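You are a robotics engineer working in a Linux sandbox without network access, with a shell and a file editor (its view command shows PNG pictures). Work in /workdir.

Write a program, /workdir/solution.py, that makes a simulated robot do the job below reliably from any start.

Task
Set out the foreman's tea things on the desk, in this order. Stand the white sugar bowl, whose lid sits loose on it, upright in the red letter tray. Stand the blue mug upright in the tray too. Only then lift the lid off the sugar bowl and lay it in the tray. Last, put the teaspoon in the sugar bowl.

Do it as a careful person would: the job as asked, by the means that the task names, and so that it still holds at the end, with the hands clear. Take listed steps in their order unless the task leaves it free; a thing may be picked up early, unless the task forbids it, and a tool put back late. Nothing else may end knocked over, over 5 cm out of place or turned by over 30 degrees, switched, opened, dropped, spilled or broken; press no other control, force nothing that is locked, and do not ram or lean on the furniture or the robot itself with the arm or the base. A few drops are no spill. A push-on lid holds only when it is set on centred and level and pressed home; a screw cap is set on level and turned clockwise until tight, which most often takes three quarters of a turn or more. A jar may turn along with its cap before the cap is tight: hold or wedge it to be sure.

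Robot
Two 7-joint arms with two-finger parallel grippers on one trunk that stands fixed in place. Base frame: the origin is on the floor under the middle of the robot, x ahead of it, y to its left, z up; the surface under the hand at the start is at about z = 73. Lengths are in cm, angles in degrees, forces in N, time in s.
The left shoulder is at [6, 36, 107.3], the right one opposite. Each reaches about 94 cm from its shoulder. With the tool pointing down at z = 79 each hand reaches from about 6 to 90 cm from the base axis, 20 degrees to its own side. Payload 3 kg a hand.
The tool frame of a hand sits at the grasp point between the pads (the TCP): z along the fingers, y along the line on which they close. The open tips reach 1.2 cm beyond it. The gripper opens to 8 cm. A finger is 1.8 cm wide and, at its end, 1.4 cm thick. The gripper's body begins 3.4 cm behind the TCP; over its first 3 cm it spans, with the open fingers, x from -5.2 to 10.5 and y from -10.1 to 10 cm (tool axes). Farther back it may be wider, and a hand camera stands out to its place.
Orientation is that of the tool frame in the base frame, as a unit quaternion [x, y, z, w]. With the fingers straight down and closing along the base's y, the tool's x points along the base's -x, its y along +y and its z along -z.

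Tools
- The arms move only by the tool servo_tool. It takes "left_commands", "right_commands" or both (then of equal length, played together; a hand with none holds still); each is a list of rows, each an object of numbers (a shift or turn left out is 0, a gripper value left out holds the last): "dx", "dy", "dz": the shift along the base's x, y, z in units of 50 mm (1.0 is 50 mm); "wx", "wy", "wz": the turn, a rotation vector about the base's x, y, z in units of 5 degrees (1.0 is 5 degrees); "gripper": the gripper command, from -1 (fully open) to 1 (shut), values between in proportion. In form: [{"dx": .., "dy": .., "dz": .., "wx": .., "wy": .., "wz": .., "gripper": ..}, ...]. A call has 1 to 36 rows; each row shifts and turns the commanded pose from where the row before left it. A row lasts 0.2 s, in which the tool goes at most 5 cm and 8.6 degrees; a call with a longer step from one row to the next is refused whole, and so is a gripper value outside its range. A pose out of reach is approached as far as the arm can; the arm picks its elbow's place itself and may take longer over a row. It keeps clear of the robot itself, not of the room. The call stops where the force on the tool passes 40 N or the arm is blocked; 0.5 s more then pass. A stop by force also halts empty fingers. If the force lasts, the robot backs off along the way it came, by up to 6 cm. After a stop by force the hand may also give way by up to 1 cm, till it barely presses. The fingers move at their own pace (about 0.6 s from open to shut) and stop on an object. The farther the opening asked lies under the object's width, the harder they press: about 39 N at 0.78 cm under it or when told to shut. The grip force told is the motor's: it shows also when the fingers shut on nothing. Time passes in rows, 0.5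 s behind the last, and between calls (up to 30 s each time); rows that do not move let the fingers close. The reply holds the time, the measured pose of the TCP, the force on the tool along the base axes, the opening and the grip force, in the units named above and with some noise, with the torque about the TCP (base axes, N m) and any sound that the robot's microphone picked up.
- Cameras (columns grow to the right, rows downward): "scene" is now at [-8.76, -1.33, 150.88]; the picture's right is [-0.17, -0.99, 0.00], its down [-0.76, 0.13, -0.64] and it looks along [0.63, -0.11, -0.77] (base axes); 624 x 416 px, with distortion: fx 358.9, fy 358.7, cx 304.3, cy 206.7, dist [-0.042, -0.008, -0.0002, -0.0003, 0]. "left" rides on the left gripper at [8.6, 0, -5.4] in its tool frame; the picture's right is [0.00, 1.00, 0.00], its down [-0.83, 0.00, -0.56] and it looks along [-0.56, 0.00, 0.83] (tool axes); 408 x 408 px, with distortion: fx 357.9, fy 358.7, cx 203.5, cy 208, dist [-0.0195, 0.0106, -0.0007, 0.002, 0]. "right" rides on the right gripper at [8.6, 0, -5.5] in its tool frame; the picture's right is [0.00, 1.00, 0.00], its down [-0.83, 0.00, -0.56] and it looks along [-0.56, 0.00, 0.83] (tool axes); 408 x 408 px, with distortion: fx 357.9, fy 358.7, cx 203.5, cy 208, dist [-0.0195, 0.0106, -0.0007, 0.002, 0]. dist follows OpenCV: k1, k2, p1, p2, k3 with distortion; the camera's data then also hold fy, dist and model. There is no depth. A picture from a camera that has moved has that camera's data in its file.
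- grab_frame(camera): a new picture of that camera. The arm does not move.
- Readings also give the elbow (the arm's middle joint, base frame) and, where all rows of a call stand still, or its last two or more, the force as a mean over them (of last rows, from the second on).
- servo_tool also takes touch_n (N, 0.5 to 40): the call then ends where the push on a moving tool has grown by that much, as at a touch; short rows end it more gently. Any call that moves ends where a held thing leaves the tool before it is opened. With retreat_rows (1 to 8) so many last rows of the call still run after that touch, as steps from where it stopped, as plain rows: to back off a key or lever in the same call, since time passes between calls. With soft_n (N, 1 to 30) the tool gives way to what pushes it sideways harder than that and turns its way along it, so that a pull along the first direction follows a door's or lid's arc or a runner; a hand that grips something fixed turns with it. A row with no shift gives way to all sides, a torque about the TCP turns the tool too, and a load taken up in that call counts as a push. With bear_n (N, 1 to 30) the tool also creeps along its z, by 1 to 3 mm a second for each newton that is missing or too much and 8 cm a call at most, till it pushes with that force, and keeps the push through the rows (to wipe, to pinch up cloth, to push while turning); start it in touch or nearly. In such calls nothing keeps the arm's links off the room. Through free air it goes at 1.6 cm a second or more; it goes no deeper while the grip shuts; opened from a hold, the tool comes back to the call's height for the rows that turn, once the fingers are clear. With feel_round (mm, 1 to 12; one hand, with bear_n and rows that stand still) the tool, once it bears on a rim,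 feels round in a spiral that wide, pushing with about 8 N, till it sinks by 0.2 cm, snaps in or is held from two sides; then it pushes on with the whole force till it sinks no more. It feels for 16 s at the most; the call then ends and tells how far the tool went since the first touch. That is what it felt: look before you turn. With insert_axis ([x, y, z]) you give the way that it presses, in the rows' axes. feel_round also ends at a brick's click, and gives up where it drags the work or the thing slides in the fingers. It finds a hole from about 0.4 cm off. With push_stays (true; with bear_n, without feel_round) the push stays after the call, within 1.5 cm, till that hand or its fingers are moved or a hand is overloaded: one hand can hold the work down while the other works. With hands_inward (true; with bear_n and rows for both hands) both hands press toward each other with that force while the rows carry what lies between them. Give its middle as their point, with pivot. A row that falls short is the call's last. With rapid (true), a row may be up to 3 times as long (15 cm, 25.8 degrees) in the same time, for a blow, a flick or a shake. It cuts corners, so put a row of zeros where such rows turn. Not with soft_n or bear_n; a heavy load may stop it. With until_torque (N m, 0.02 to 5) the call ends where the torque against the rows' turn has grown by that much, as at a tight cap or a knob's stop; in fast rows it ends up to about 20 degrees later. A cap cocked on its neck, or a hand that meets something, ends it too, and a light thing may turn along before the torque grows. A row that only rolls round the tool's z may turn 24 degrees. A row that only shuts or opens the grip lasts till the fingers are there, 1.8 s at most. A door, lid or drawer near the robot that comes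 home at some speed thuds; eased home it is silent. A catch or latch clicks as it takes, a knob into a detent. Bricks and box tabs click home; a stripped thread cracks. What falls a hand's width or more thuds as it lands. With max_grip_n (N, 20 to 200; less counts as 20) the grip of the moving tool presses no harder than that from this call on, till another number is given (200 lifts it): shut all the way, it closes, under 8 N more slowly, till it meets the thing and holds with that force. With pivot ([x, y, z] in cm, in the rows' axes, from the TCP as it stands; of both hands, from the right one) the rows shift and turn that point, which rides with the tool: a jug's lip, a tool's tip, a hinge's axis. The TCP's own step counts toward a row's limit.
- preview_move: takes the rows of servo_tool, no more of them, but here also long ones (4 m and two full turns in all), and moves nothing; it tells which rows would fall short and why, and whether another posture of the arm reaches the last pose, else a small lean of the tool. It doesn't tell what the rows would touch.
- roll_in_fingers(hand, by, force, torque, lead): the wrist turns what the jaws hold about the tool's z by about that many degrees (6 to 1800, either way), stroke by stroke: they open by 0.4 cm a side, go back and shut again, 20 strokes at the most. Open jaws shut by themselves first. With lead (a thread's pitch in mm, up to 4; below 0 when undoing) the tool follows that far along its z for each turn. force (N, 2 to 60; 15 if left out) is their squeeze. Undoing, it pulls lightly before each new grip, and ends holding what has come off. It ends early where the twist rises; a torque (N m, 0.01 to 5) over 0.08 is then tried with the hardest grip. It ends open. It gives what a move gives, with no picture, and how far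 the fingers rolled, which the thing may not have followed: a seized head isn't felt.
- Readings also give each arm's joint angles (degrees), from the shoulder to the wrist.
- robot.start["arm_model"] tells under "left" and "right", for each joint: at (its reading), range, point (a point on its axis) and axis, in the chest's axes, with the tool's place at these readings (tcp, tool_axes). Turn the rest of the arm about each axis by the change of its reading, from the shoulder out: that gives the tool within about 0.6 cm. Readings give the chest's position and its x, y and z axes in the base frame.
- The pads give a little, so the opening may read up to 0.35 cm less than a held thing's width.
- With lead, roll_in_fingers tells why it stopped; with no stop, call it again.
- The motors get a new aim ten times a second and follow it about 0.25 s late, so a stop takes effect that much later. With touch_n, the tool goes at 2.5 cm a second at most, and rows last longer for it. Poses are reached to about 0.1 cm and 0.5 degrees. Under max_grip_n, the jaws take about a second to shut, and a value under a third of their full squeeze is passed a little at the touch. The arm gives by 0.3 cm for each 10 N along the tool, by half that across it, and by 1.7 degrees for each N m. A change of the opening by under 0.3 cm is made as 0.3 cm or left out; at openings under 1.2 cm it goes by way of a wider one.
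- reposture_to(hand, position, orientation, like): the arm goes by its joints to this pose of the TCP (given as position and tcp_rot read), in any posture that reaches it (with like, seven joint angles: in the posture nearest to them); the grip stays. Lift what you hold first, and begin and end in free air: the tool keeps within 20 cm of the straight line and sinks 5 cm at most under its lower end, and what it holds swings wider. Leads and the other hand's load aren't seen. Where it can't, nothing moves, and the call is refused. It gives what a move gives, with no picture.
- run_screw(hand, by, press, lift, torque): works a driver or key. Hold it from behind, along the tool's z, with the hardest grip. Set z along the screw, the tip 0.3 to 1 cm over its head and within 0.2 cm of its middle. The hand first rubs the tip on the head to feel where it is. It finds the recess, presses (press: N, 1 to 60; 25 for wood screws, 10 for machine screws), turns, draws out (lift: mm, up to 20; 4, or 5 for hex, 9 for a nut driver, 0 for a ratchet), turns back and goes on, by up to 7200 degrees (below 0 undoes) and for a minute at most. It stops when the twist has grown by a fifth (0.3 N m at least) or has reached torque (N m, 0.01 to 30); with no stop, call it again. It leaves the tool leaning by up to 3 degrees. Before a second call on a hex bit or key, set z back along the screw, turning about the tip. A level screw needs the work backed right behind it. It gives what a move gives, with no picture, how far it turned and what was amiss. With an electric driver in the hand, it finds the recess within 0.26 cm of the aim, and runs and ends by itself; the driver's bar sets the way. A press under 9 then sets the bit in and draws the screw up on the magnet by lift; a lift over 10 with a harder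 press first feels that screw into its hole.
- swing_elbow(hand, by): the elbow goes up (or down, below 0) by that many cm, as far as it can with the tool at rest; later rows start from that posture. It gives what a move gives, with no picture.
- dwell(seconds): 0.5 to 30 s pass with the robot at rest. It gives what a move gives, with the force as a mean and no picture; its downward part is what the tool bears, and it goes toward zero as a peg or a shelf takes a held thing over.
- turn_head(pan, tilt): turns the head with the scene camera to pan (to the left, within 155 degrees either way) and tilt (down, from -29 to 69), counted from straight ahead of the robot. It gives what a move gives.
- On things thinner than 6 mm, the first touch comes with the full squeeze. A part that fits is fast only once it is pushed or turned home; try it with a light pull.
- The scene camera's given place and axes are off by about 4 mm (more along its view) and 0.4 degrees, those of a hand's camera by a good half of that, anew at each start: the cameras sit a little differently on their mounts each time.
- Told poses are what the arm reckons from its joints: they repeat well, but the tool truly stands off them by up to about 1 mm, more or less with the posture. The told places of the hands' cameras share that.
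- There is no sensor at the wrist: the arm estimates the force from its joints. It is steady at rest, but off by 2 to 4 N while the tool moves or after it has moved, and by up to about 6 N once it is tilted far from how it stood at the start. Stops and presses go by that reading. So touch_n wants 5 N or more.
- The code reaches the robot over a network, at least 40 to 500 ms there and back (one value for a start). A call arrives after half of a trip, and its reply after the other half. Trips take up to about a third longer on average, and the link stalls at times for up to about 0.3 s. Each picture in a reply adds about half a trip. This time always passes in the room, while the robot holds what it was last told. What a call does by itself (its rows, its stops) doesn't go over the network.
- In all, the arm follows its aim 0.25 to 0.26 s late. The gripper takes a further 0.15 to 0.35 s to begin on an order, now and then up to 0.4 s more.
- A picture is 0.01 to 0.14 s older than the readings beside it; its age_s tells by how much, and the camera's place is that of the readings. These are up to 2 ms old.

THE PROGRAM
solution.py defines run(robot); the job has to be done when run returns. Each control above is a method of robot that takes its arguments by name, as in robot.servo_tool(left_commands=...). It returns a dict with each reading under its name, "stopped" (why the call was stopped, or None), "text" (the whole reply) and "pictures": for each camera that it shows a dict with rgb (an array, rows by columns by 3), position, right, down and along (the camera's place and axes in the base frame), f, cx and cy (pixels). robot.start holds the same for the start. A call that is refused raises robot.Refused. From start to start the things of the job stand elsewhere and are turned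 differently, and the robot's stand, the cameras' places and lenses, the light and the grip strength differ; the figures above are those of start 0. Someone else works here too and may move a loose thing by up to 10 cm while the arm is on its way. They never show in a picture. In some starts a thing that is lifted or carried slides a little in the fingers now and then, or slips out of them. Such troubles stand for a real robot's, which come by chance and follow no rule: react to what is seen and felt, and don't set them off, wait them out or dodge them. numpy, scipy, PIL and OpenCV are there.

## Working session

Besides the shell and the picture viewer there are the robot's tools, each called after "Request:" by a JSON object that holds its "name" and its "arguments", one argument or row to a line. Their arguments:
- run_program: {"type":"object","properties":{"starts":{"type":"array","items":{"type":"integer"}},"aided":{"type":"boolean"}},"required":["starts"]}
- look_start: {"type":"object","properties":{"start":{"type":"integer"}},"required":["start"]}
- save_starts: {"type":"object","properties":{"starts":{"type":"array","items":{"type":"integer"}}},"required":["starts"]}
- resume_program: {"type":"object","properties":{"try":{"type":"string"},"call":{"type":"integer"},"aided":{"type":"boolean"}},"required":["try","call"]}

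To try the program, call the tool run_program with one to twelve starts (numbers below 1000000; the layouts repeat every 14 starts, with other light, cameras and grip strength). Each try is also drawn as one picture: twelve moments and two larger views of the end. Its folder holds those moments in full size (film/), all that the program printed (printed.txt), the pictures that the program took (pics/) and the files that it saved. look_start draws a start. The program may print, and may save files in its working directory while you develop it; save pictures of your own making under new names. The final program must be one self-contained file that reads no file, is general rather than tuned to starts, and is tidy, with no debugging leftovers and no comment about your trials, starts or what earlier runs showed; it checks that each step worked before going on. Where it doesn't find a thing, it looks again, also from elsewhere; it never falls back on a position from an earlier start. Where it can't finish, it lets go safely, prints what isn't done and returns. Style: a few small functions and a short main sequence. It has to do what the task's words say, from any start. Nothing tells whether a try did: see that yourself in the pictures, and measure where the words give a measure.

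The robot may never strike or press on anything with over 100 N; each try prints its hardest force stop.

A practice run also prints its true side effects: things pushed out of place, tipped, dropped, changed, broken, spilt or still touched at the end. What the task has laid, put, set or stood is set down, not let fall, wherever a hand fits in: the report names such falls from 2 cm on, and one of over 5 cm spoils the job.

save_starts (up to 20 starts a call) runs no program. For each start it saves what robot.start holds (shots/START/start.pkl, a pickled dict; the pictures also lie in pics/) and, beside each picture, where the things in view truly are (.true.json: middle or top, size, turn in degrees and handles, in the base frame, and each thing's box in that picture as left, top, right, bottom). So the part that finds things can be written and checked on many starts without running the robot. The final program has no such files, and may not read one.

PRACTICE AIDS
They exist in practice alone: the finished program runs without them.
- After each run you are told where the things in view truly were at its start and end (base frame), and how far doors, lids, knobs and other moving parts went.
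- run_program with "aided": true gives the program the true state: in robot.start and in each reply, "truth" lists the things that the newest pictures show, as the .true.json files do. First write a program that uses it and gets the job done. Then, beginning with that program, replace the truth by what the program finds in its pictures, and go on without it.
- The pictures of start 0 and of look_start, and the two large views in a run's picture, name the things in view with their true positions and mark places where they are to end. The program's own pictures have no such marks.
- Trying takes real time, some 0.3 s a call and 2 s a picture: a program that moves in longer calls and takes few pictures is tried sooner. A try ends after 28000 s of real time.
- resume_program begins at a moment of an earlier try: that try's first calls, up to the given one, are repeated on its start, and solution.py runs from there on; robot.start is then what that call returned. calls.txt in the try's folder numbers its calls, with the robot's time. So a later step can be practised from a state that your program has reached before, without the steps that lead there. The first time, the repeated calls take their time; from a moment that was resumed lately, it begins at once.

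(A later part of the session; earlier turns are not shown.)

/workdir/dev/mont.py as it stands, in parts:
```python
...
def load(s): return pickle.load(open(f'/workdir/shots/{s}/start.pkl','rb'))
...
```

View /workdir/dev/m0.png

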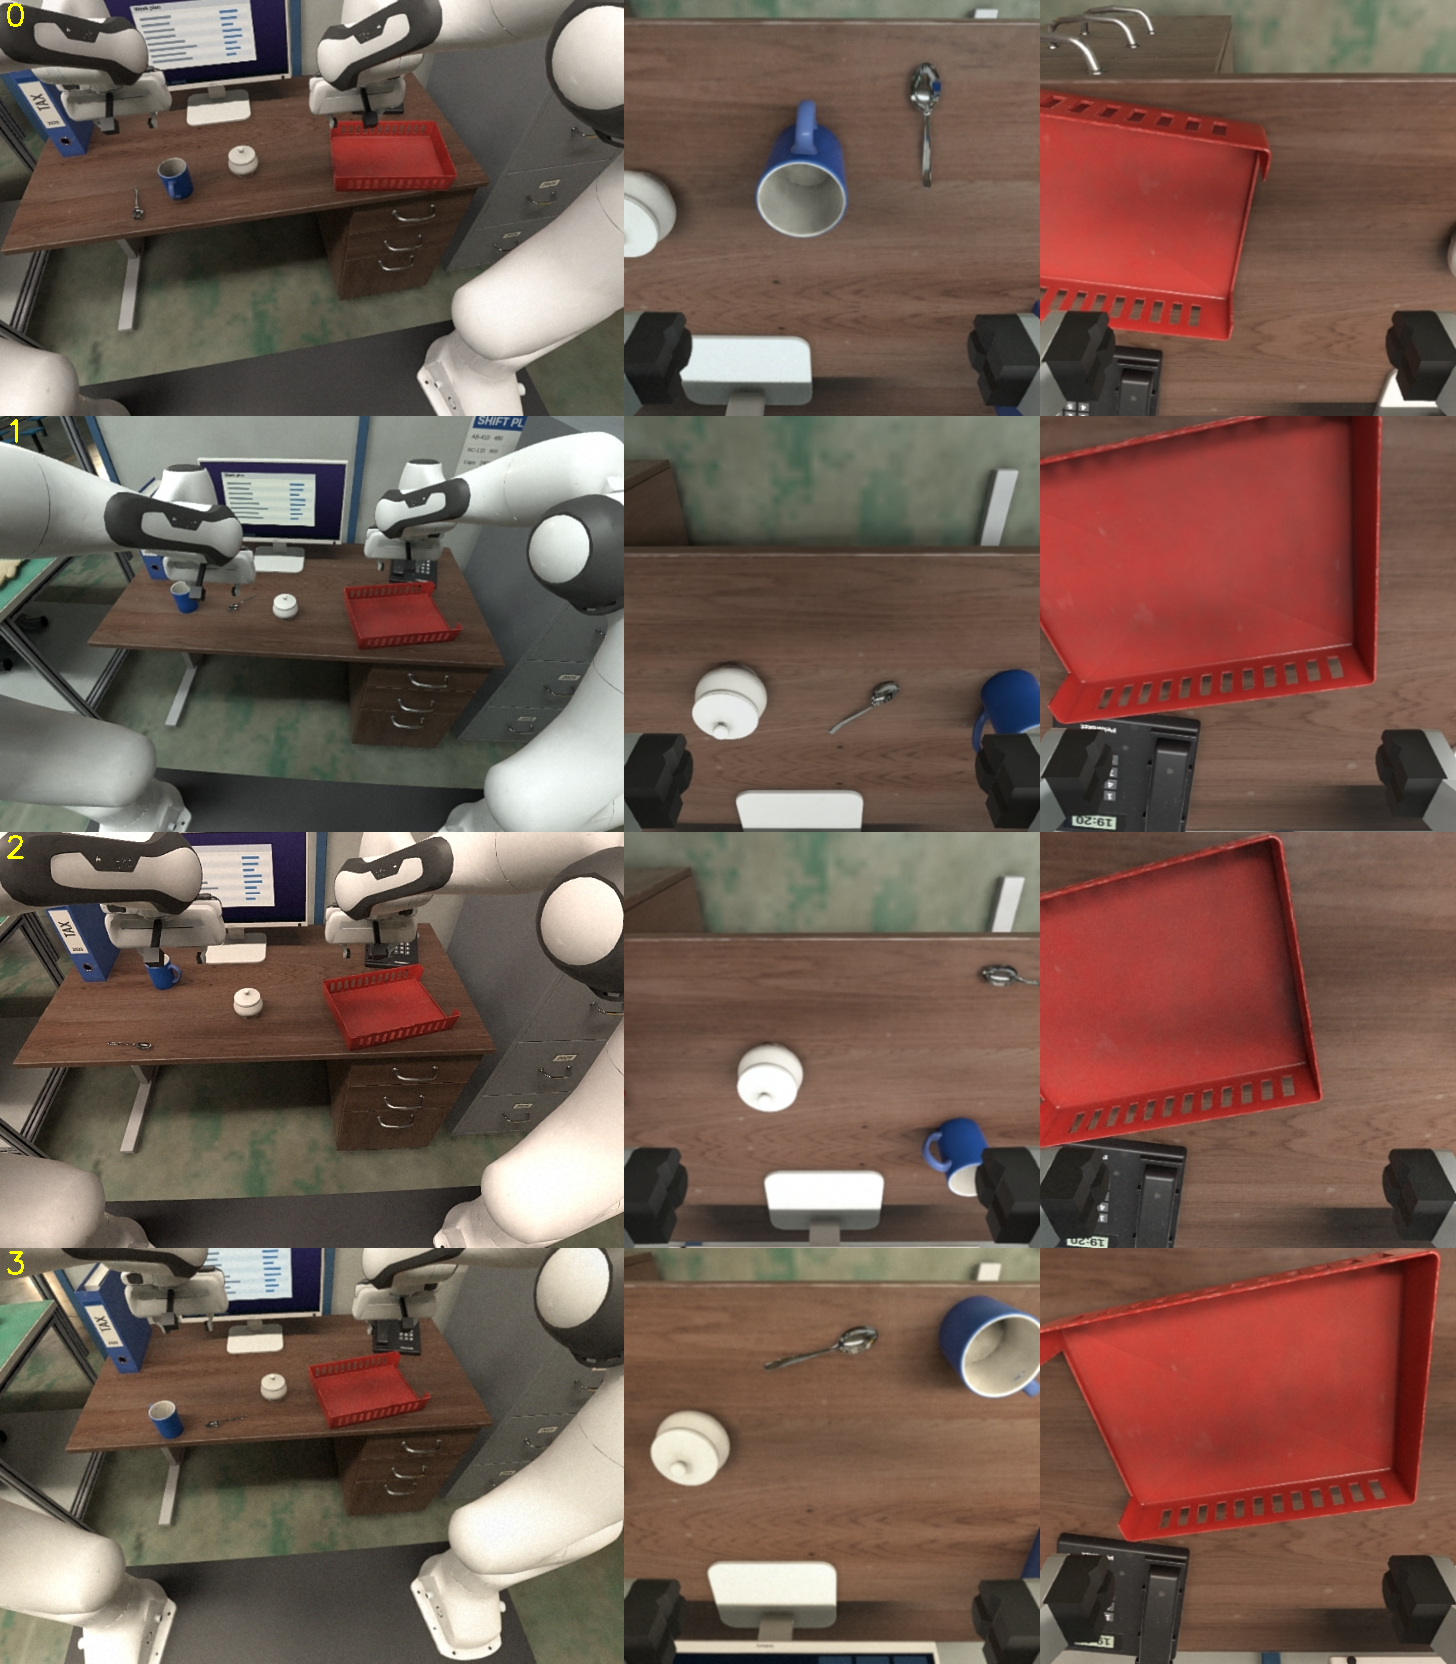

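View /workdir/dev/m4.png

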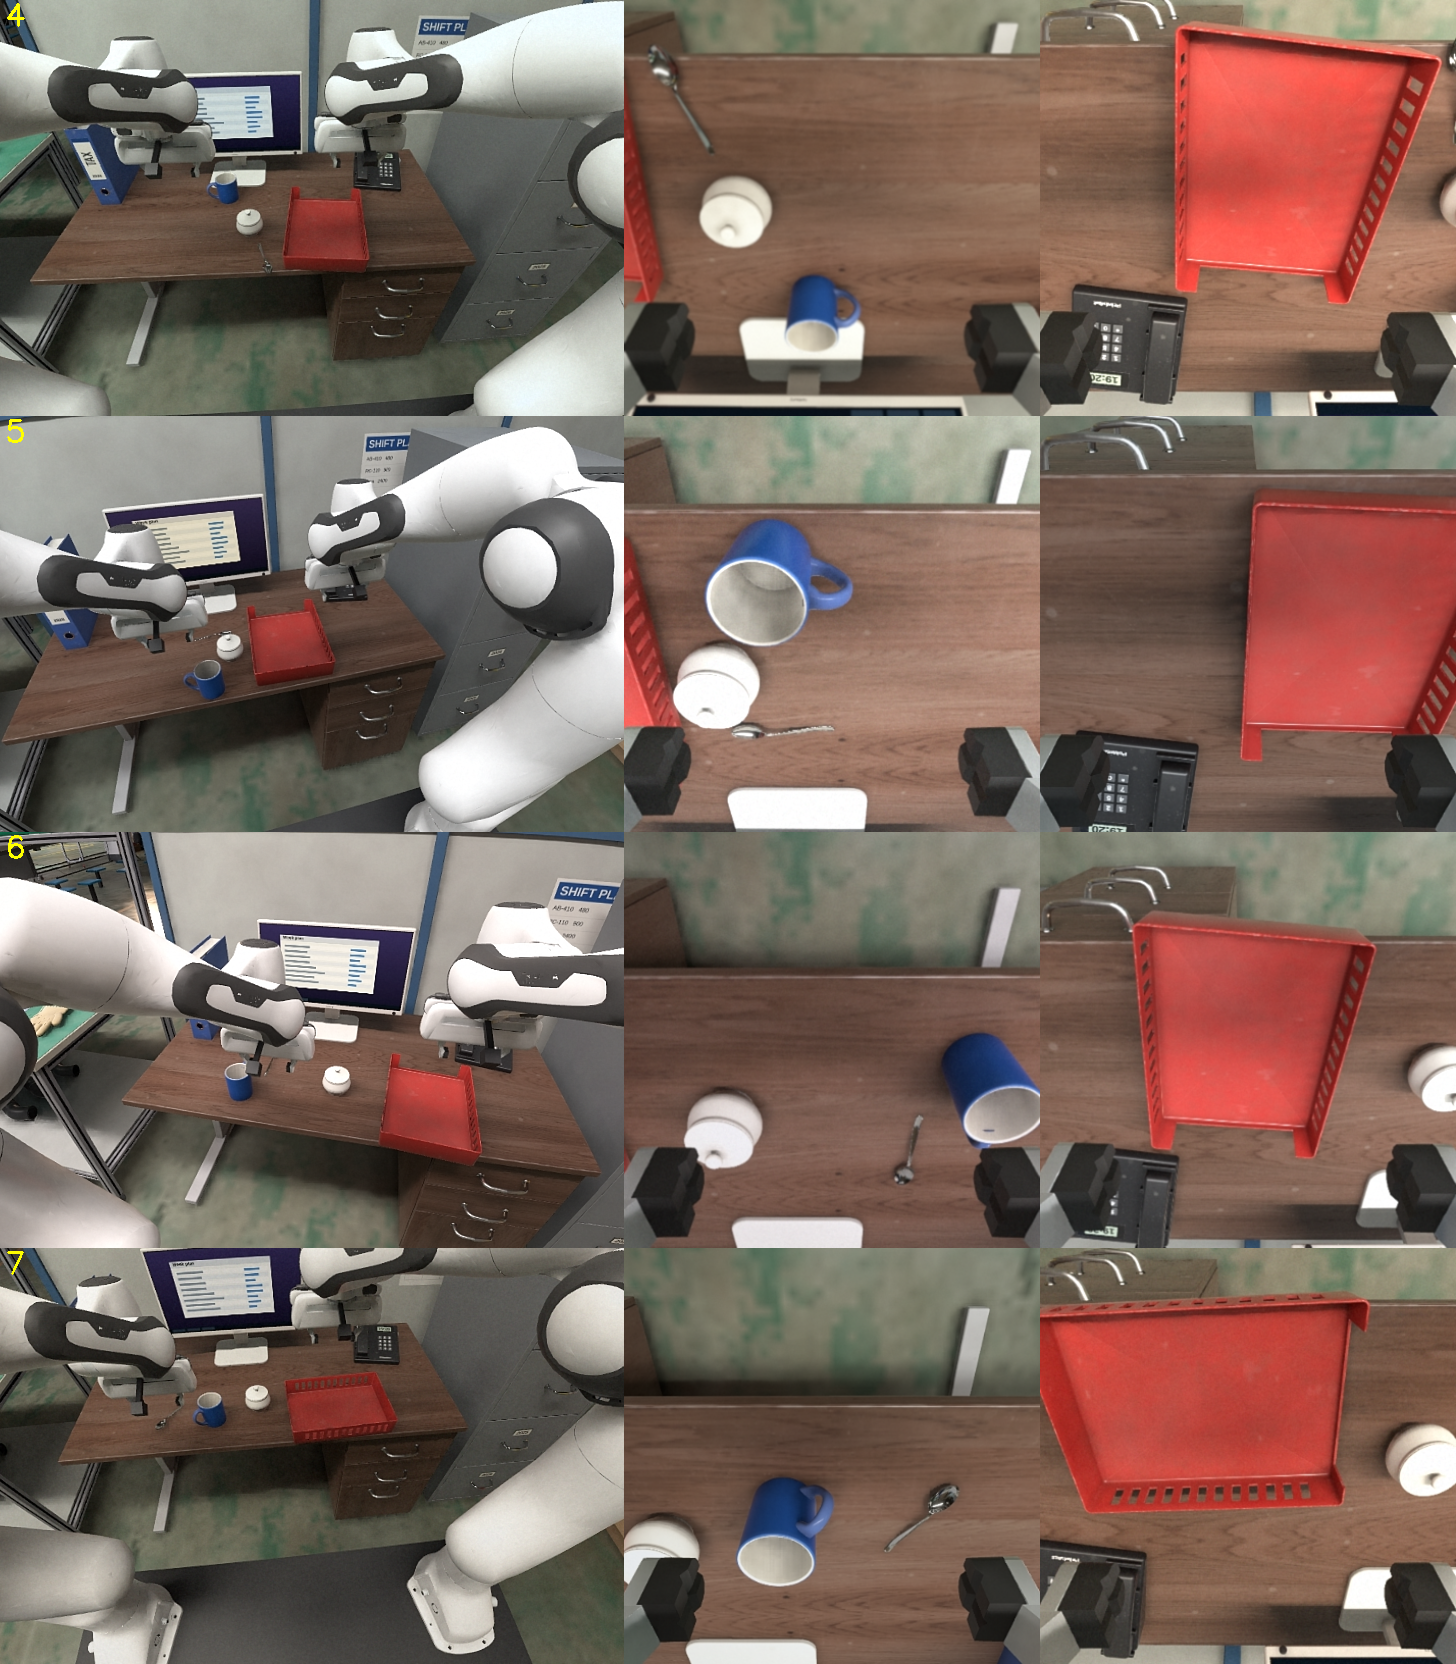

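View /workdir/dev/m8.png

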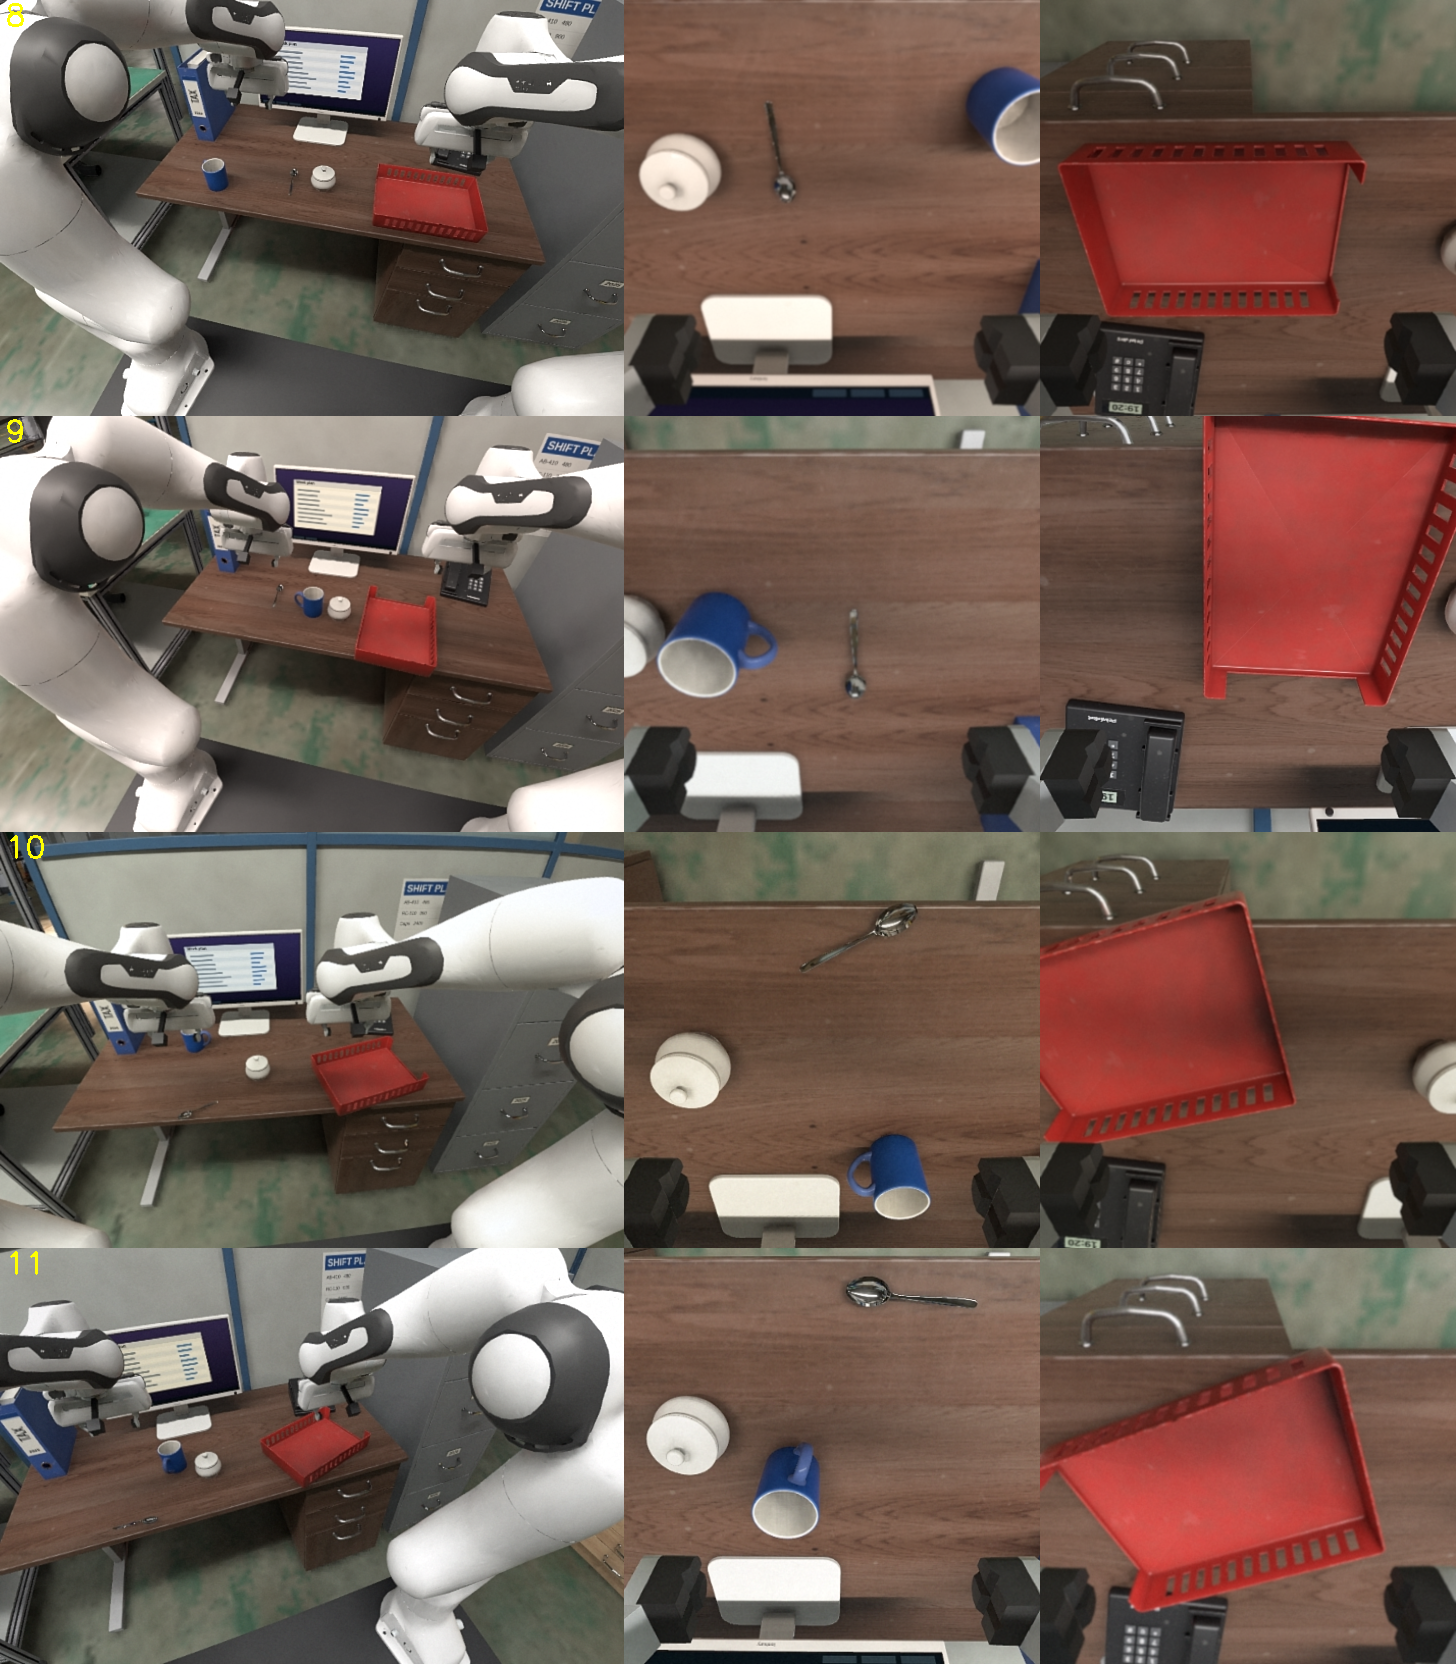

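View /workdir/dev/m12.png

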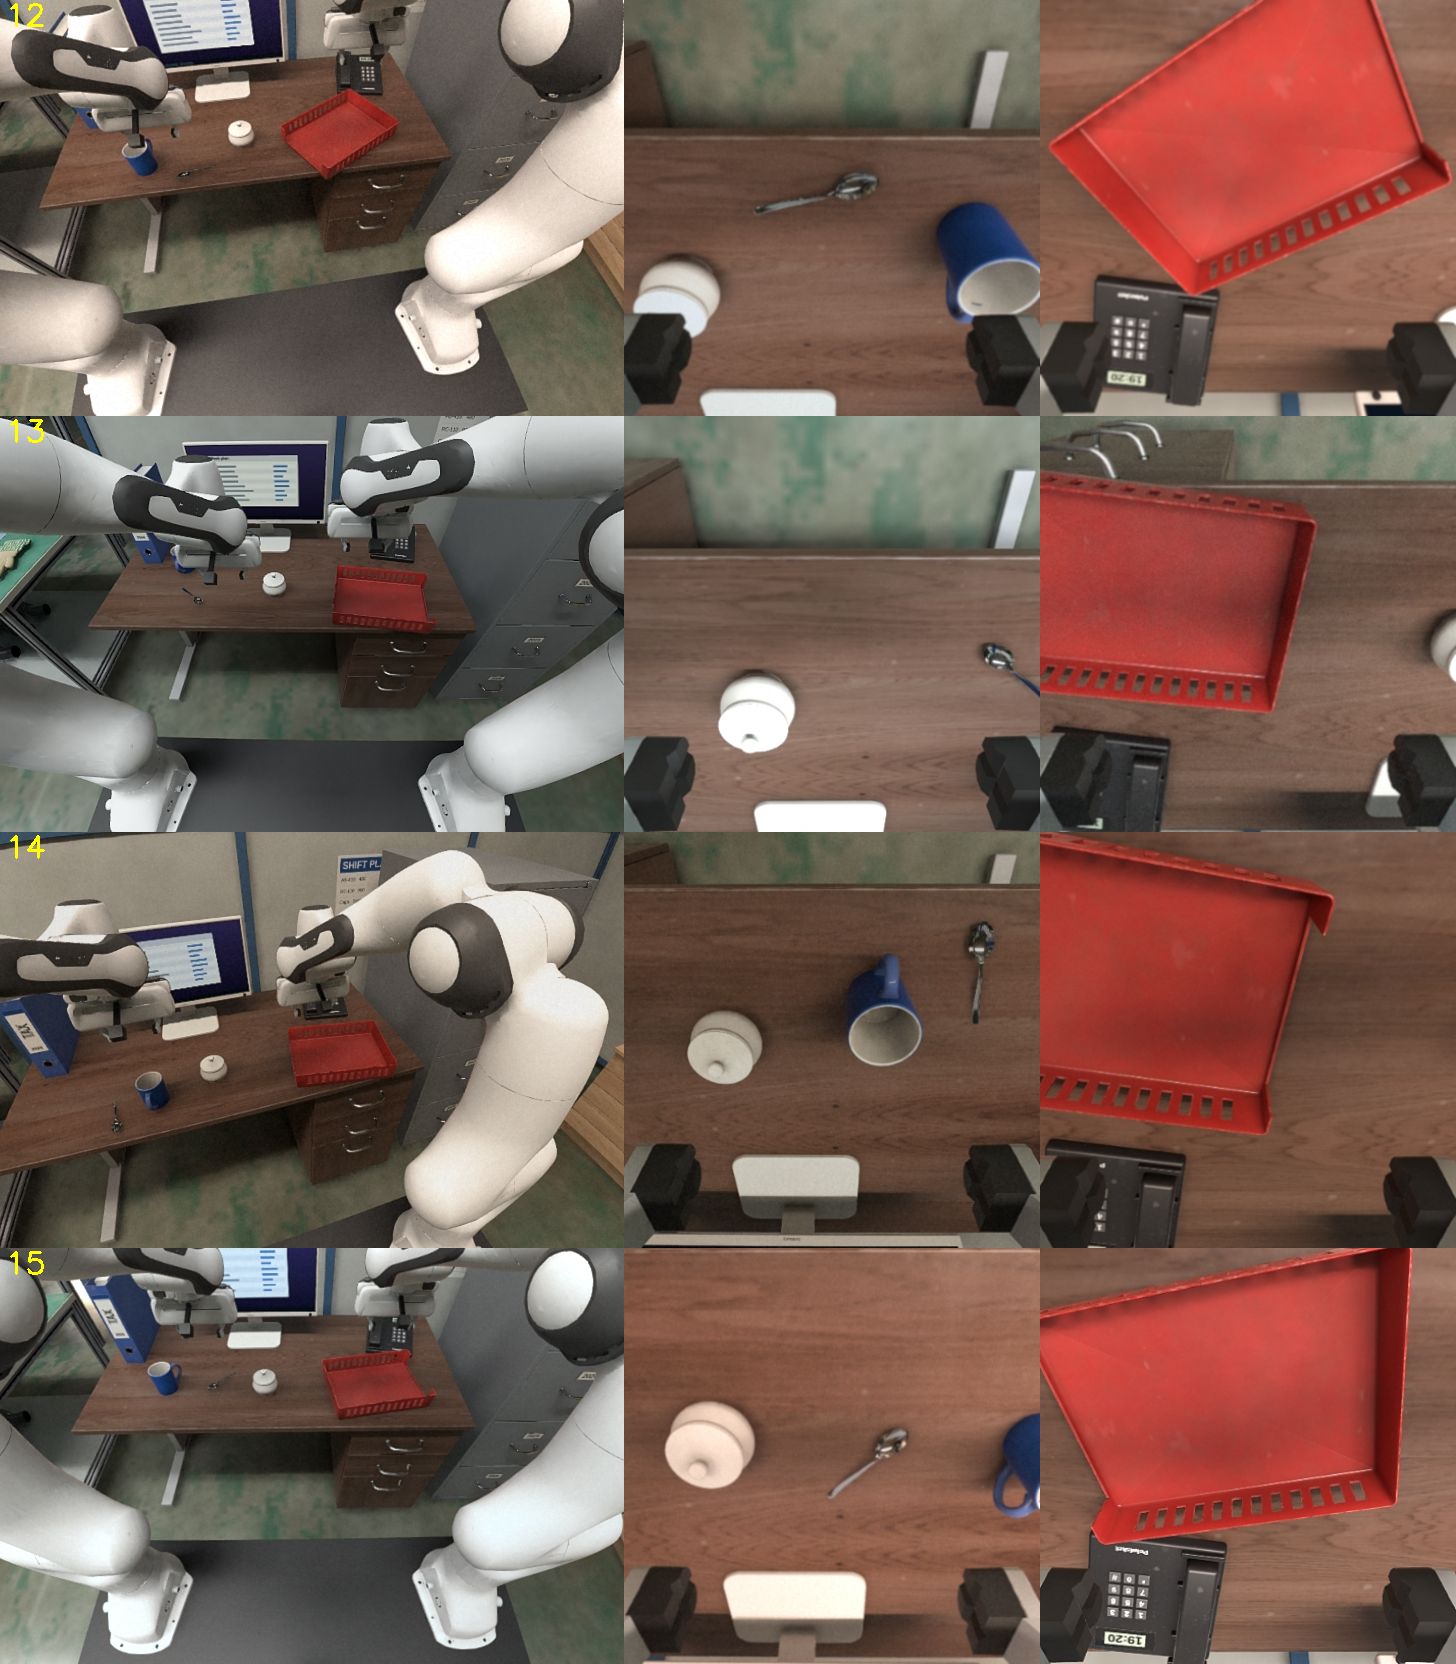

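```bash
cd /workdir; python3 -c "
import json,pickle
for s in range(20):
    d=pickle.load(open(f'shots/{s}/start.pkl','rb'))
    T={}
    for c in ('scene','left','right'):
        for t in json.load(open(f'shots/{s}/pics/000_{c}.true.json'))['things']: T[t['name']]=t
    print(s,d['left_position'],d['right_position'],d['head pan, tilt'],d['chest position'], d['pictures']['scene']['position'])
    for n in sorted(T):
        t=T[n]
        if n=='card tray': continue
        print('   ',n,t.get('centre',t.get('top')),t['size'],t['yaw'],t.get('foot_top_z'),t.get('handles',''))
"
```

```text
0 [59.4, 24.68, 103.87] [54.89, -24.01, 101.46] [-9.9, 50.2] [-0.01, -0.01, 107.31] [ -8.76  -1.33 150.88]
    letter tray [68.6, -41.1, 76.2] [25.5, 34.5, 6.5] 170.0 [73.0, 79.5] 
    mug [66.2, 22.2, 77.7] [11.6, 7.8, 9.5] 176.0 [73.0, 82.5] [[60.9, 22.6, 78.5]]
    sugar bowl [73.0, 3.0, 76.2] [8.9, 8.9, 6.5] 180.0 [73.0, 79.5] 
    sugar bowl lid [73.0, 3.0, 80.6] [7.8, 7.8, 3.6] 180.0 [78.8, 82.4] [[73.0, 3.0, 82.0]]
    teaspoon [65.2, 34.4, 73.7] [14.0, 2.9, 1.4] -170.0 [73.0, 74.4] [[67.1, 34.7, 73.7]]
1 [48.0, 25.76, 104.54] [65.9, -20.94, 100.96] [3.7, 44.8] [-0.0, 0.01, 107.31] [ -8.18   0.53 151.64]
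    handset [103.4, -31.7, 79.6] [4.6, 17.9, 3.8] -100.0 [75.3, 83.9] [[103.1, -31.6, 80.4]]
    letter tray [73.1, -27.0, 76.2] [25.5, 34.5, 6.5] 10.0 [73.0, 79.5] 
    mug [76.1, 48.8, 77.7] [11.6, 7.8, 9.5] -43.0 [73.0, 82.5] [[80.1, 45.1, 78.5]]
    sugar bowl [73.0, 13.0, 76.2] [8.9, 8.9, 6.5] 180.0 [73.0, 79.5] 
    sugar bowl lid [73.0, 13.0, 80.6] [7.8, 7.8, 3.6] 180.0 [78.8, 82.4] [[73.0, 13.0, 82.0]]
    teaspoon [78.3, 30.0, 73.7] [14.0, 2.9, 1.4] 140.0 [73.0, 74.4] [[79.8, 28.7, 73.7]]
2 [49.24, 21.51, 111.03] [61.69, -18.46, 102.58] [-2.5, 48.3] [0.01, 0.02, 107.31] [ -8.47  -0.35 151.15]
    letter tray [71.5, -30.0, 76.2] [25.5, 34.5, 6.5] 13.0 [73.0, 79.5] 
    mug [88.1, 41.2, 77.7] [11.6, 7.8, 9.5] -106.0 [73.0, 82.5] [[86.6, 36.0, 78.5]]
    sugar bowl [73.0, 13.0, 76.2] [8.9, 8.9, 6.5] 180.0 [73.0, 79.5] 
    sugar bowl lid [73.0, 13.0, 80.6] [7.8, 7.8, 3.6] -180.0 [78.8, 82.4] [[73.0, 13.0, 82.0]]
    teaspoon [60.4, 47.1, 73.7] [14.0, 2.9, 1.4] -102.0 [73.0, 74.4] [[60.8, 49.0, 73.7]]
3 [57.4, 20.35, 110.67] [61.8, -28.49, 104.82] [-4.6, 54.0] [-0.0, 0.01, 107.3] [ -9.03  -0.59 150.4 ]
    letter tray [71.2, -28.7, 76.2] [25.5, 34.5, 6.5] 11.0 [73.0, 79.5] 
    mug [61.0, 37.8, 77.7] [11.6, 7.8, 9.5] 51.0 [73.0, 82.5] [[64.4, 41.9, 78.5]]
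    sugar bowl [73.0, 3.0, 76.2] [8.9, 8.9, 6.5] 180.0 [73.0, 79.5] 
    sugar bowl lid [73.0, 3.0, 80.6] [7.8, 7.8, 3.6] -180.0 [78.8, 82.4] [[73.0, 3.0, 82.0]]
    teaspoon [62.1, 19.0, 73.7] [14.0, 2.9, 1.4] 108.0 [73.0, 74.4] [[62.7, 17.2, 73.7]]
4 [54.7, 25.37, 110.6] [56.11, -16.92, 110.95] [-3.5, 40.4] [-0.01, -0.0, 107.29] [ -7.85  -0.52 152.29]
    letter tray [70.9, -12.6, 76.2] [25.5, 34.5, 6.5] 84.0 [73.0, 79.5] 
    mug [91.3, 24.2, 77.7] [11.6, 7.8, 9.5] 107.0 [73.0, 82.5] [[89.7, 29.3, 78.5]]
    sugar bowl [73.0, 13.0, 76.2] [8.9, 8.9, 6.5] 180.0 [73.0, 79.5] 
    sugar bowl lid [73.0, 13.0, 80.6] [7.8, 7.8, 3.6] 180.0 [78.8, 82.4] [[73.0, 13.0, 82.0]]
    teaspoon [60.2, 8.0, 73.7] [14.0, 2.9, 1.4] -164.0 [73.0, 74.4] [[62.1, 8.5, 73.7]]
5 [53.72, 15.29, 100.99] [56.11, -29.32, 105.04] [-14.7, 40.1] [-0.01, -0.03, 107.28] [ -8.09  -2.17 152.33]
    letter tray [73.7, -16.9, 76.2] [25.5, 34.5, 6.5] 87.0 [73.0, 79.5] 
    mug [59.6, 11.6, 77.7] [11.6, 7.8, 9.5] 85.0 [73.0, 82.5] [[60.1, 16.9, 78.5]]
    sugar bowl [73.0, 3.0, 76.2] [8.9, 8.9, 6.5] 180.0 [73.0, 79.5] 
    sugar bowl lid [73.0, 3.0, 80.6] [7.8, 7.8, 3.6] -180.0 [78.8, 82.4] [[73.0, 3.0, 82.0]]
    teaspoon [84.6, 9.0, 73.7] [14.0, 2.9, 1.4] -91.0 [73.0, 74.4] [[84.6, 10.9, 73.7]]
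6 [48.52, 21.33, 102.36] [49.01, -19.23, 110.96] [11.3, 36.5] [0.01, 0.01, 107.32] [ -7.75   1.73 152.88]
    letter tray [69.2, -20.1, 76.2] [25.5, 34.5, 6.5] 85.0 [73.0, 79.5] 
    mug [67.3, 37.7, 77.7] [11.6, 7.8, 9.5] -2.0 [73.0, 82.5] [[72.6, 37.6, 78.5]]
    sugar bowl [73.0, 8.0, 76.2] [8.9, 8.9, 6.5] 180.0 [73.0, 79.5] 
    sugar bowl lid [73.0, 8.0, 80.6] [7.8, 7.8, 3.6] -180.0 [78.8, 82.4] [[73.0, 8.0, 82.0]]
    teaspoon [81.6, 32.2, 73.7] [14.0, 2.9, 1.4] -5.0 [73.0, 74.4] [[79.7, 32.4, 73.7]]
7 [47.53, 28.81, 101.1] [55.68, -14.34, 110.17] [-6.1, 52.7] [-0.0, 0.0, 107.32] [ -8.92  -0.81 150.56]
    letter tray [66.8, -19.8, 76.2] [25.5, 34.5, 6.5] -178.0 [73.0, 79.5] 
    mug [66.6, 24.6, 77.7] [11.6, 7.8, 9.5] 132.0 [73.0, 82.5] [[63.0, 28.6, 78.5]]
    sugar bowl [73.0, 8.0, 76.2] [8.9, 8.9, 6.5] 180.0 [73.0, 79.5] 
    sugar bowl lid [73.0, 8.0, 80.6] [7.8, 7.8, 3.6] -180.0 [78.8, 82.4] [[73.0, 8.0, 82.0]]
    teaspoon [70.8, 39.9, 73.7] [14.0, 2.9, 1.4] 149.0 [73.0, 74.4] [[72.5, 38.9, 73.7]]
8 [60.59, 31.5, 111.08] [47.95, -19.02, 110.35] [12.7, 47.3] [0.02, 0.0, 107.31] [ -8.57   1.76 151.3 ]
    letter tray [70.2, -23.0, 76.2] [25.5, 34.5, 6.5] -180.0 [73.0, 79.5] 
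    mug [66.4, 52.6, 77.7] [11.6, 7.8, 9.5] 56.0 [73.0, 82.5] [[69.4, 57.0, 78.5]]
    sugar bowl [73.0, 13.0, 76.2] [8.9, 8.9, 6.5] 180.0 [73.0, 79.5] 
    sugar bowl lid [73.0, 13.0, 80.6] [7.8, 7.8, 3.6] -180.0 [78.8, 82.4] [[73.0, 13.0, 82.0]]
    teaspoon [72.5, 24.5, 73.7] [14.0, 2.9, 1.4] 7.0 [73.0, 74.4] [[70.6, 24.3, 73.7]]
9 [58.21, 31.64, 104.71] [57.82, -21.74, 109.7] [13.6, 45.7] [-0.0, 0.0, 107.3] [ -8.46   1.91 151.52]
    letter tray [69.0, -13.8, 76.2] [25.5, 34.5, 6.5] 86.0 [73.0, 79.5] 
    mug [73.4, 20.1, 77.7] [11.6, 7.8, 9.5] 86.0 [73.0, 82.5] [[73.8, 25.4, 78.5]]
    sugar bowl [73.0, 8.0, 76.2] [8.9, 8.9, 6.5] 180.0 [73.0, 79.5] 
    sugar bowl lid [73.0, 8.0, 80.6] [7.8, 7.8, 3.6] 180.0 [78.8, 82.4] [[73.0, 8.0, 82.0]]
    teaspoon [79.0, 34.8, 73.7] [14.0, 2.9, 1.4] 3.0 [73.0, 74.4] [[77.1, 34.7, 73.7]]
10 [54.23, 24.86, 106.84] [51.89, -17.82, 107.94] [-5.9, 37.7] [-0.01, 0.01, 107.31] [ -7.7   -0.89 152.69]
    letter tray [67.6, -31.7, 76.2] [25.5, 34.5, 6.5] 15.0 [73.0, 79.5] 
    mug [92.3, 32.9, 77.7] [11.6, 7.8, 9.5] -98.0 [73.0, 82.5] [[91.5, 27.6, 78.5]]
    sugar bowl [73.0, 8.0, 76.2] [8.9, 8.9, 6.5] 180.0 [73.0, 79.5] 
    sugar bowl lid [73.0, 8.0, 80.6] [7.8, 7.8, 3.6] -180.0 [78.8, 82.4] [[73.0, 8.0, 82.0]]
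    teaspoon [58.5, 27.5, 73.7] [14.0, 2.9, 1.4] 120.0 [73.0, 74.4] [[59.5, 25.8, 73.7]]
11 [59.84, 20.16, 108.48] [51.21, -34.26, 104.78] [-20.1, 43.3] [-0.02, -0.01, 107.28] [ -8.55  -2.87 151.86]
    letter tray [71.4, -37.6, 76.2] [25.5, 34.5, 6.5] 21.0 [73.0, 79.5] 
    mug [79.0, 15.0, 77.7] [11.6, 7.8, 9.5] 159.0 [73.0, 82.5] [[74.0, 17.0, 78.5]]
    sugar bowl [73.0, 3.0, 76.2] [8.9, 8.9, 6.5] 180.0 [73.0, 79.5] 
    sugar bowl lid [73.0, 3.0, 80.6] [7.8, 7.8, 3.6] -180.0 [78.8, 82.4] [[73.0, 3.0, 82.0]]
    teaspoon [58.5, 28.2, 73.7] [14.0, 2.9, 1.4] -97.0 [73.0, 74.4] [[58.7, 30.1, 73.7]]
12 [49.76, 25.63, 100.7] [61.56, -27.67, 108.29] [-9.1, 55.3] [0.02, 0.01, 107.3] [ -9.25  -1.14 150.21]
    letter tray [70.1, -26.9, 76.2] [25.5, 34.5, 6.5] -149.0 [73.0, 79.5] 
    mug [67.7, 40.7, 77.7] [11.6, 7.8, 9.5] -16.0 [73.0, 82.5] [[72.9, 39.2, 78.5]]
    sugar bowl [73.0, 8.0, 76.2] [8.9, 8.9, 6.5] 180.0 [73.0, 79.5] 
    sugar bowl lid [73.0, 8.0, 80.6] [7.8, 7.8, 3.6] 180.0 [78.8, 82.4] [[73.0, 8.0, 82.0]]
    teaspoon [61.4, 23.8, 73.7] [14.0, 2.9, 1.4] 109.0 [73.0, 74.4] [[62.0, 21.9, 73.7]]
13 [48.72, 21.86, 102.35] [54.59, -14.51, 107.03] [0.9, 49.3] [0.01, -0.01, 107.3] [-8.5600e+00  1.2000e-01  1.5101e+02]
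    letter tray [67.1, -26.7, 76.2] [25.5, 34.5, 6.5] -7.0 [73.0, 79.5] 
    mug [85.8, 52.0, 77.7] [11.6, 7.8, 9.5] 179.0 [73.0, 82.5] [[80.5, 52.1, 78.5]]
    sugar bowl [73.0, 13.0, 76.2] [8.9, 8.9, 6.5] 180.0 [73.0, 79.5] 
    sugar bowl lid [73.0, 13.0, 80.6] [7.8, 7.8, 3.6] -180.0 [78.8, 82.4] [[73.0, 13.0, 82.0]]
    teaspoon [70.3, 45.1, 73.7] [14.0, 2.9, 1.4] -132.0 [73.0, 74.4] [[71.6, 46.6, 73.7]]
14 [55.68, 16.53, 109.2] [61.85, -28.56, 101.92] [-18.2, 39.6] [-0.01, 0.0, 107.31] [ -8.2   -2.69 152.41]
    letter tray [68.6, -41.1, 76.2] [25.5, 34.5, 6.5] 170.0 [73.0, 79.5] 
    mug [66.2, 22.2, 77.7] [11.6, 7.8, 9.5] 176.0 [73.0, 82.5] [[60.9, 22.6, 78.5]]
    sugar bowl [73.0, 3.0, 76.2] [8.9, 8.9, 6.5] 180.0 [73.0, 79.5] 
    sugar bowl lid [73.0, 3.0, 80.6] [7.8, 7.8, 3.6] -180.0 [78.8, 82.4] [[73.0, 3.0, 82.0]]
    teaspoon [65.2, 34.4, 73.7] [14.0, 2.9, 1.4] -170.0 [73.0, 74.4] [[67.1, 34.7, 73.7]]
15 [61.4, 25.86, 104.7] [64.48, -24.39, 104.5] [-0.6, 55.3] [0.01, 0.0, 107.29] [-9.1400e+00 -7.0000e-02  1.5022e+02]
    letter tray [73.1, -27.0, 76.2] [25.5, 34.5, 6.5] 10.0 [73.0, 79.5] 
    mug [76.1, 48.8, 77.7] [11.6, 7.8, 9.5] -43.0 [73.0, 82.5] [[80.1, 45.1, 78.5]]
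    sugar bowl [73.0, 13.0, 76.2] [8.9, 8.9, 6.5] 180.0 [73.0, 79.5] 
    sugar bowl lid [73.0, 13.0, 80.6] [7.8, 7.8, 3.6] 180.0 [78.8, 82.4] [[73.0, 13.0, 82.0]]
    teaspoon [78.3, 30.0, 73.7] [14.0, 2.9, 1.4] 140.0 [73.0, 74.4] [[79.8, 28.7, 73.7]]
16 [45.72, 24.98, 105.67] [65.95, -17.35, 109.39] [-8.8, 42.3] [0.01, -0.0, 107.3] [ -8.07  -1.28 152.01]
    letter tray [71.5, -30.0, 76.2] [25.5, 34.5, 6.5] 13.0 [73.0, 79.5] 
    mug [88.1, 41.1, 77.7] [11.6, 7.8, 9.5] -106.0 [73.0, 82.5] [[86.6, 36.0, 78.5]]
    sugar bowl [73.0, 13.0, 76.2] [8.9, 8.9, 6.5] 180.0 [73.0, 79.5] 
    sugar bowl lid [73.0, 13.0, 80.6] [7.8, 7.8, 3.6] 180.0 [78.8, 82.4] [[73.0, 13.0, 82.0]]
    teaspoon [60.4, 47.1, 73.7] [14.0, 2.9, 1.4] -102.0 [73.0, 74.4] [[60.8, 49.0, 73.7]]
17 [50.01, 23.05, 110.71] [51.27, -18.16, 108.66] [-3.8, 33.6] [0.0, -0.01, 107.31] [ -7.43  -0.59 153.34]
    letter tray [71.2, -28.7, 76.2] [25.5, 34.5, 6.5] 10.0 [73.0, 79.5] 
    mug [61.0, 37.8, 77.7] [11.6, 7.8, 9.5] 51.0 [73.0, 82.5] [[64.4, 41.9, 78.5]]
    sugar bowl [73.0, 3.0, 76.2] [8.9, 8.9, 6.5] 180.0 [73.0, 79.5] 
    sugar bowl lid [73.0, 3.0, 80.6] [7.8, 7.8, 3.6] 180.0 [78.8, 82.4] [[73.0, 3.0, 82.0]]
    teaspoon [62.1, 19.0, 73.7] [14.0, 2.9, 1.4] 108.0 [73.0, 74.4] [[62.7, 17.1, 73.7]]
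18 [63.9, 25.24, 107.64] [52.13, -13.75, 111.13] [-0.6, 39.8] [0.01, -0.01, 107.3] [-7.7900e+00 -9.0000e-02  1.5238e+02]
    letter tray [70.9, -12.6, 76.2] [25.5, 34.5, 6.5] 84.0 [73.0, 79.5] 
    mug [91.3, 24.2, 77.7] [11.6, 7.8, 9.5] 107.0 [73.0, 82.5] [[89.7, 29.3, 78.5]]
    sugar bowl [73.0, 13.0, 76.2] [8.9, 8.9, 6.5] 180.0 [73.0, 79.5] 
    sugar bowl lid [73.0, 13.0, 80.6] [7.8, 7.8, 3.6] -180.0 [78.8, 82.4] [[73.0, 13.0, 82.0]]
    teaspoon [60.2, 8.0, 73.7] [14.0, 2.9, 1.4] -164.0 [73.0, 74.4] [[62.1, 8.5, 73.7]]
19 [61.18, 28.52, 103.21] [55.85, -24.01, 103.13] [-12.4, 44.8] [0.0, 0.0, 107.31] [ -8.36  -1.76 151.64]
    letter tray [73.7, -16.9, 76.2] [25.5, 34.5, 6.5] 87.0 [73.0, 79.5] 
    mug [59.6, 11.6, 77.7] [11.6, 7.8, 9.5] 85.0 [73.0, 82.5] [[60.1, 16.9, 78.5]]
    sugar bowl [73.0, 3.0, 76.2] [8.9, 8.9, 6.5] 180.0 [73.0, 79.5] 
    sugar bowl lid [73.0, 3.0, 80.6] [7.8, 7.8, 3.6] 180.0 [78.8, 82.4] [[73.0, 3.0, 82.0]]
    teaspoon [84.6, 9.0, 73.7] [14.0, 2.9, 1.4] -91.0 [73.0, 74.4] [[84.6, 10.9, 73.7]]
```

```bash
cd /workdir; cat > dev/lib0.py <<'E'
import numpy as np, cv2, pickle
from scipy.spatial.transform import Rotation as Rot
DOWN=np.array([[-1.,0,0],[0,1,0],[0,0,-1]])
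def rz(a): return Rot.from_euler('z',a,degrees=True).as_matrix()
def ry(a): return Rot.from_euler('y',a,degrees=True).as_matrix()
def rx(a): return Rot.from_euler('x',a,degrees=True).as_matrix()
class B:
    def __init__(s,robot):
        s.r=robot; s.st=dict(robot.start); s.n=0
    def upd(s,r):
        s.st.update({k:v for k,v in r.items()}); return r
    def pose(s,h):
        return np.array(s.st[h+'_position'],float),Rot.from_quat(s.st[h+'_tcp_rot']).as_matrix()
    def rows(s,h,p,R,step=4.,ang=7.,n=None):
        p0,R0=s.pose(h)
        d=np.array(p,float)-p0; w=np.degrees(Rot.from_matrix((R0 if R is None else R)@R0.T).as_rotvec())
        n=n or int(max(1,np.ceil(np.linalg.norm(d)/step),np.ceil(np.linalg.norm(w)/ang)))
        return [dict(zip(('dx','dy','dz','wx','wy','wz'),map(float,np.r_[d/5/n,w/5/n]))) for _ in range(n)]
    def move(s,h,p,R=None,step=4.,ang=7.,grip=None,**kw):
        rows=s.rows(h,p,R,step,ang)
        if grip is not None: rows[0]['gripper']=grip
        for i in range(0,len(rows),36):
            r=s.upd(s.r.servo_tool(**{h+'_commands':rows[i:i+36]},**kw))
            if r['stopped']: break
        print('move',h,np.round(p,2),'->',r[h+'_position'],r[h+'_force'],r[h+'_grip_width'],r['stopped'],list(r.get('pictures',{})))
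        return r
    def grip(s,h,w,n=4,**kw):
        r=s.upd(s.r.servo_tool(**{h+'_commands':[{'gripper':float(1-w/4)}]+[{}]*(n-1)},**kw))
        print('grip',h,w,'->',r[h+'_grip_width'],r[h+'_grip_force'],r[h+'_position'],r[h+'_force'],r['stopped'])
        return r
    def grab(s,c,name=None):
        r=s.upd(s.r.grab_frame(camera=c)); s.n+=1
        pickle.dump(r,open(f'g_{name or s.n}.pkl','wb'))
        return r['pictures'][c]
    def truth(s,n):
        return [t for t in s.st['truth'] if t['name']==n][0]
E
cat dev/lib0.py > solution.py; cat >> solution.py <<'E'
def run(robot):
    b=B(robot)
    print([m for m in dir(robot) if not m.startswith('_')])
    c=np.array([73,13,77.])
    def view(h,target,dist,tilt,az,name):
        R=rz(az)@ry(-tilt)@DOWN
        al=R@np.array([-.56,0,.83]); cam=np.array(target)-dist*al
        p=cam-R@np.array([8.6,0,-5.4])
        r=b.move(h,p,R); print(r['text']); b.grab(h,name)
    view('left',c,25,0,0,'a')
    view('left',c,25,30,-20,'b')
    view('left',c+[0,0,2.5],24,52,-20,'c')
    view('left',c+[0,0,3],17,50,-20,'d')
    r=robot.preview_move(left_commands=[{'dx':10.}]); print(r)
    b.move('left',[55,20,100],DOWN)
    b.grip('left',0); b.grab('left','shut'); b.grip('left',8)
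    view('left',[60.4,47.1,73],18,-25,0,'spoon')
    b.move('left',[55,30,100],DOWN)
    b.grab('scene','scene')
E
```

```text
(no output)
```

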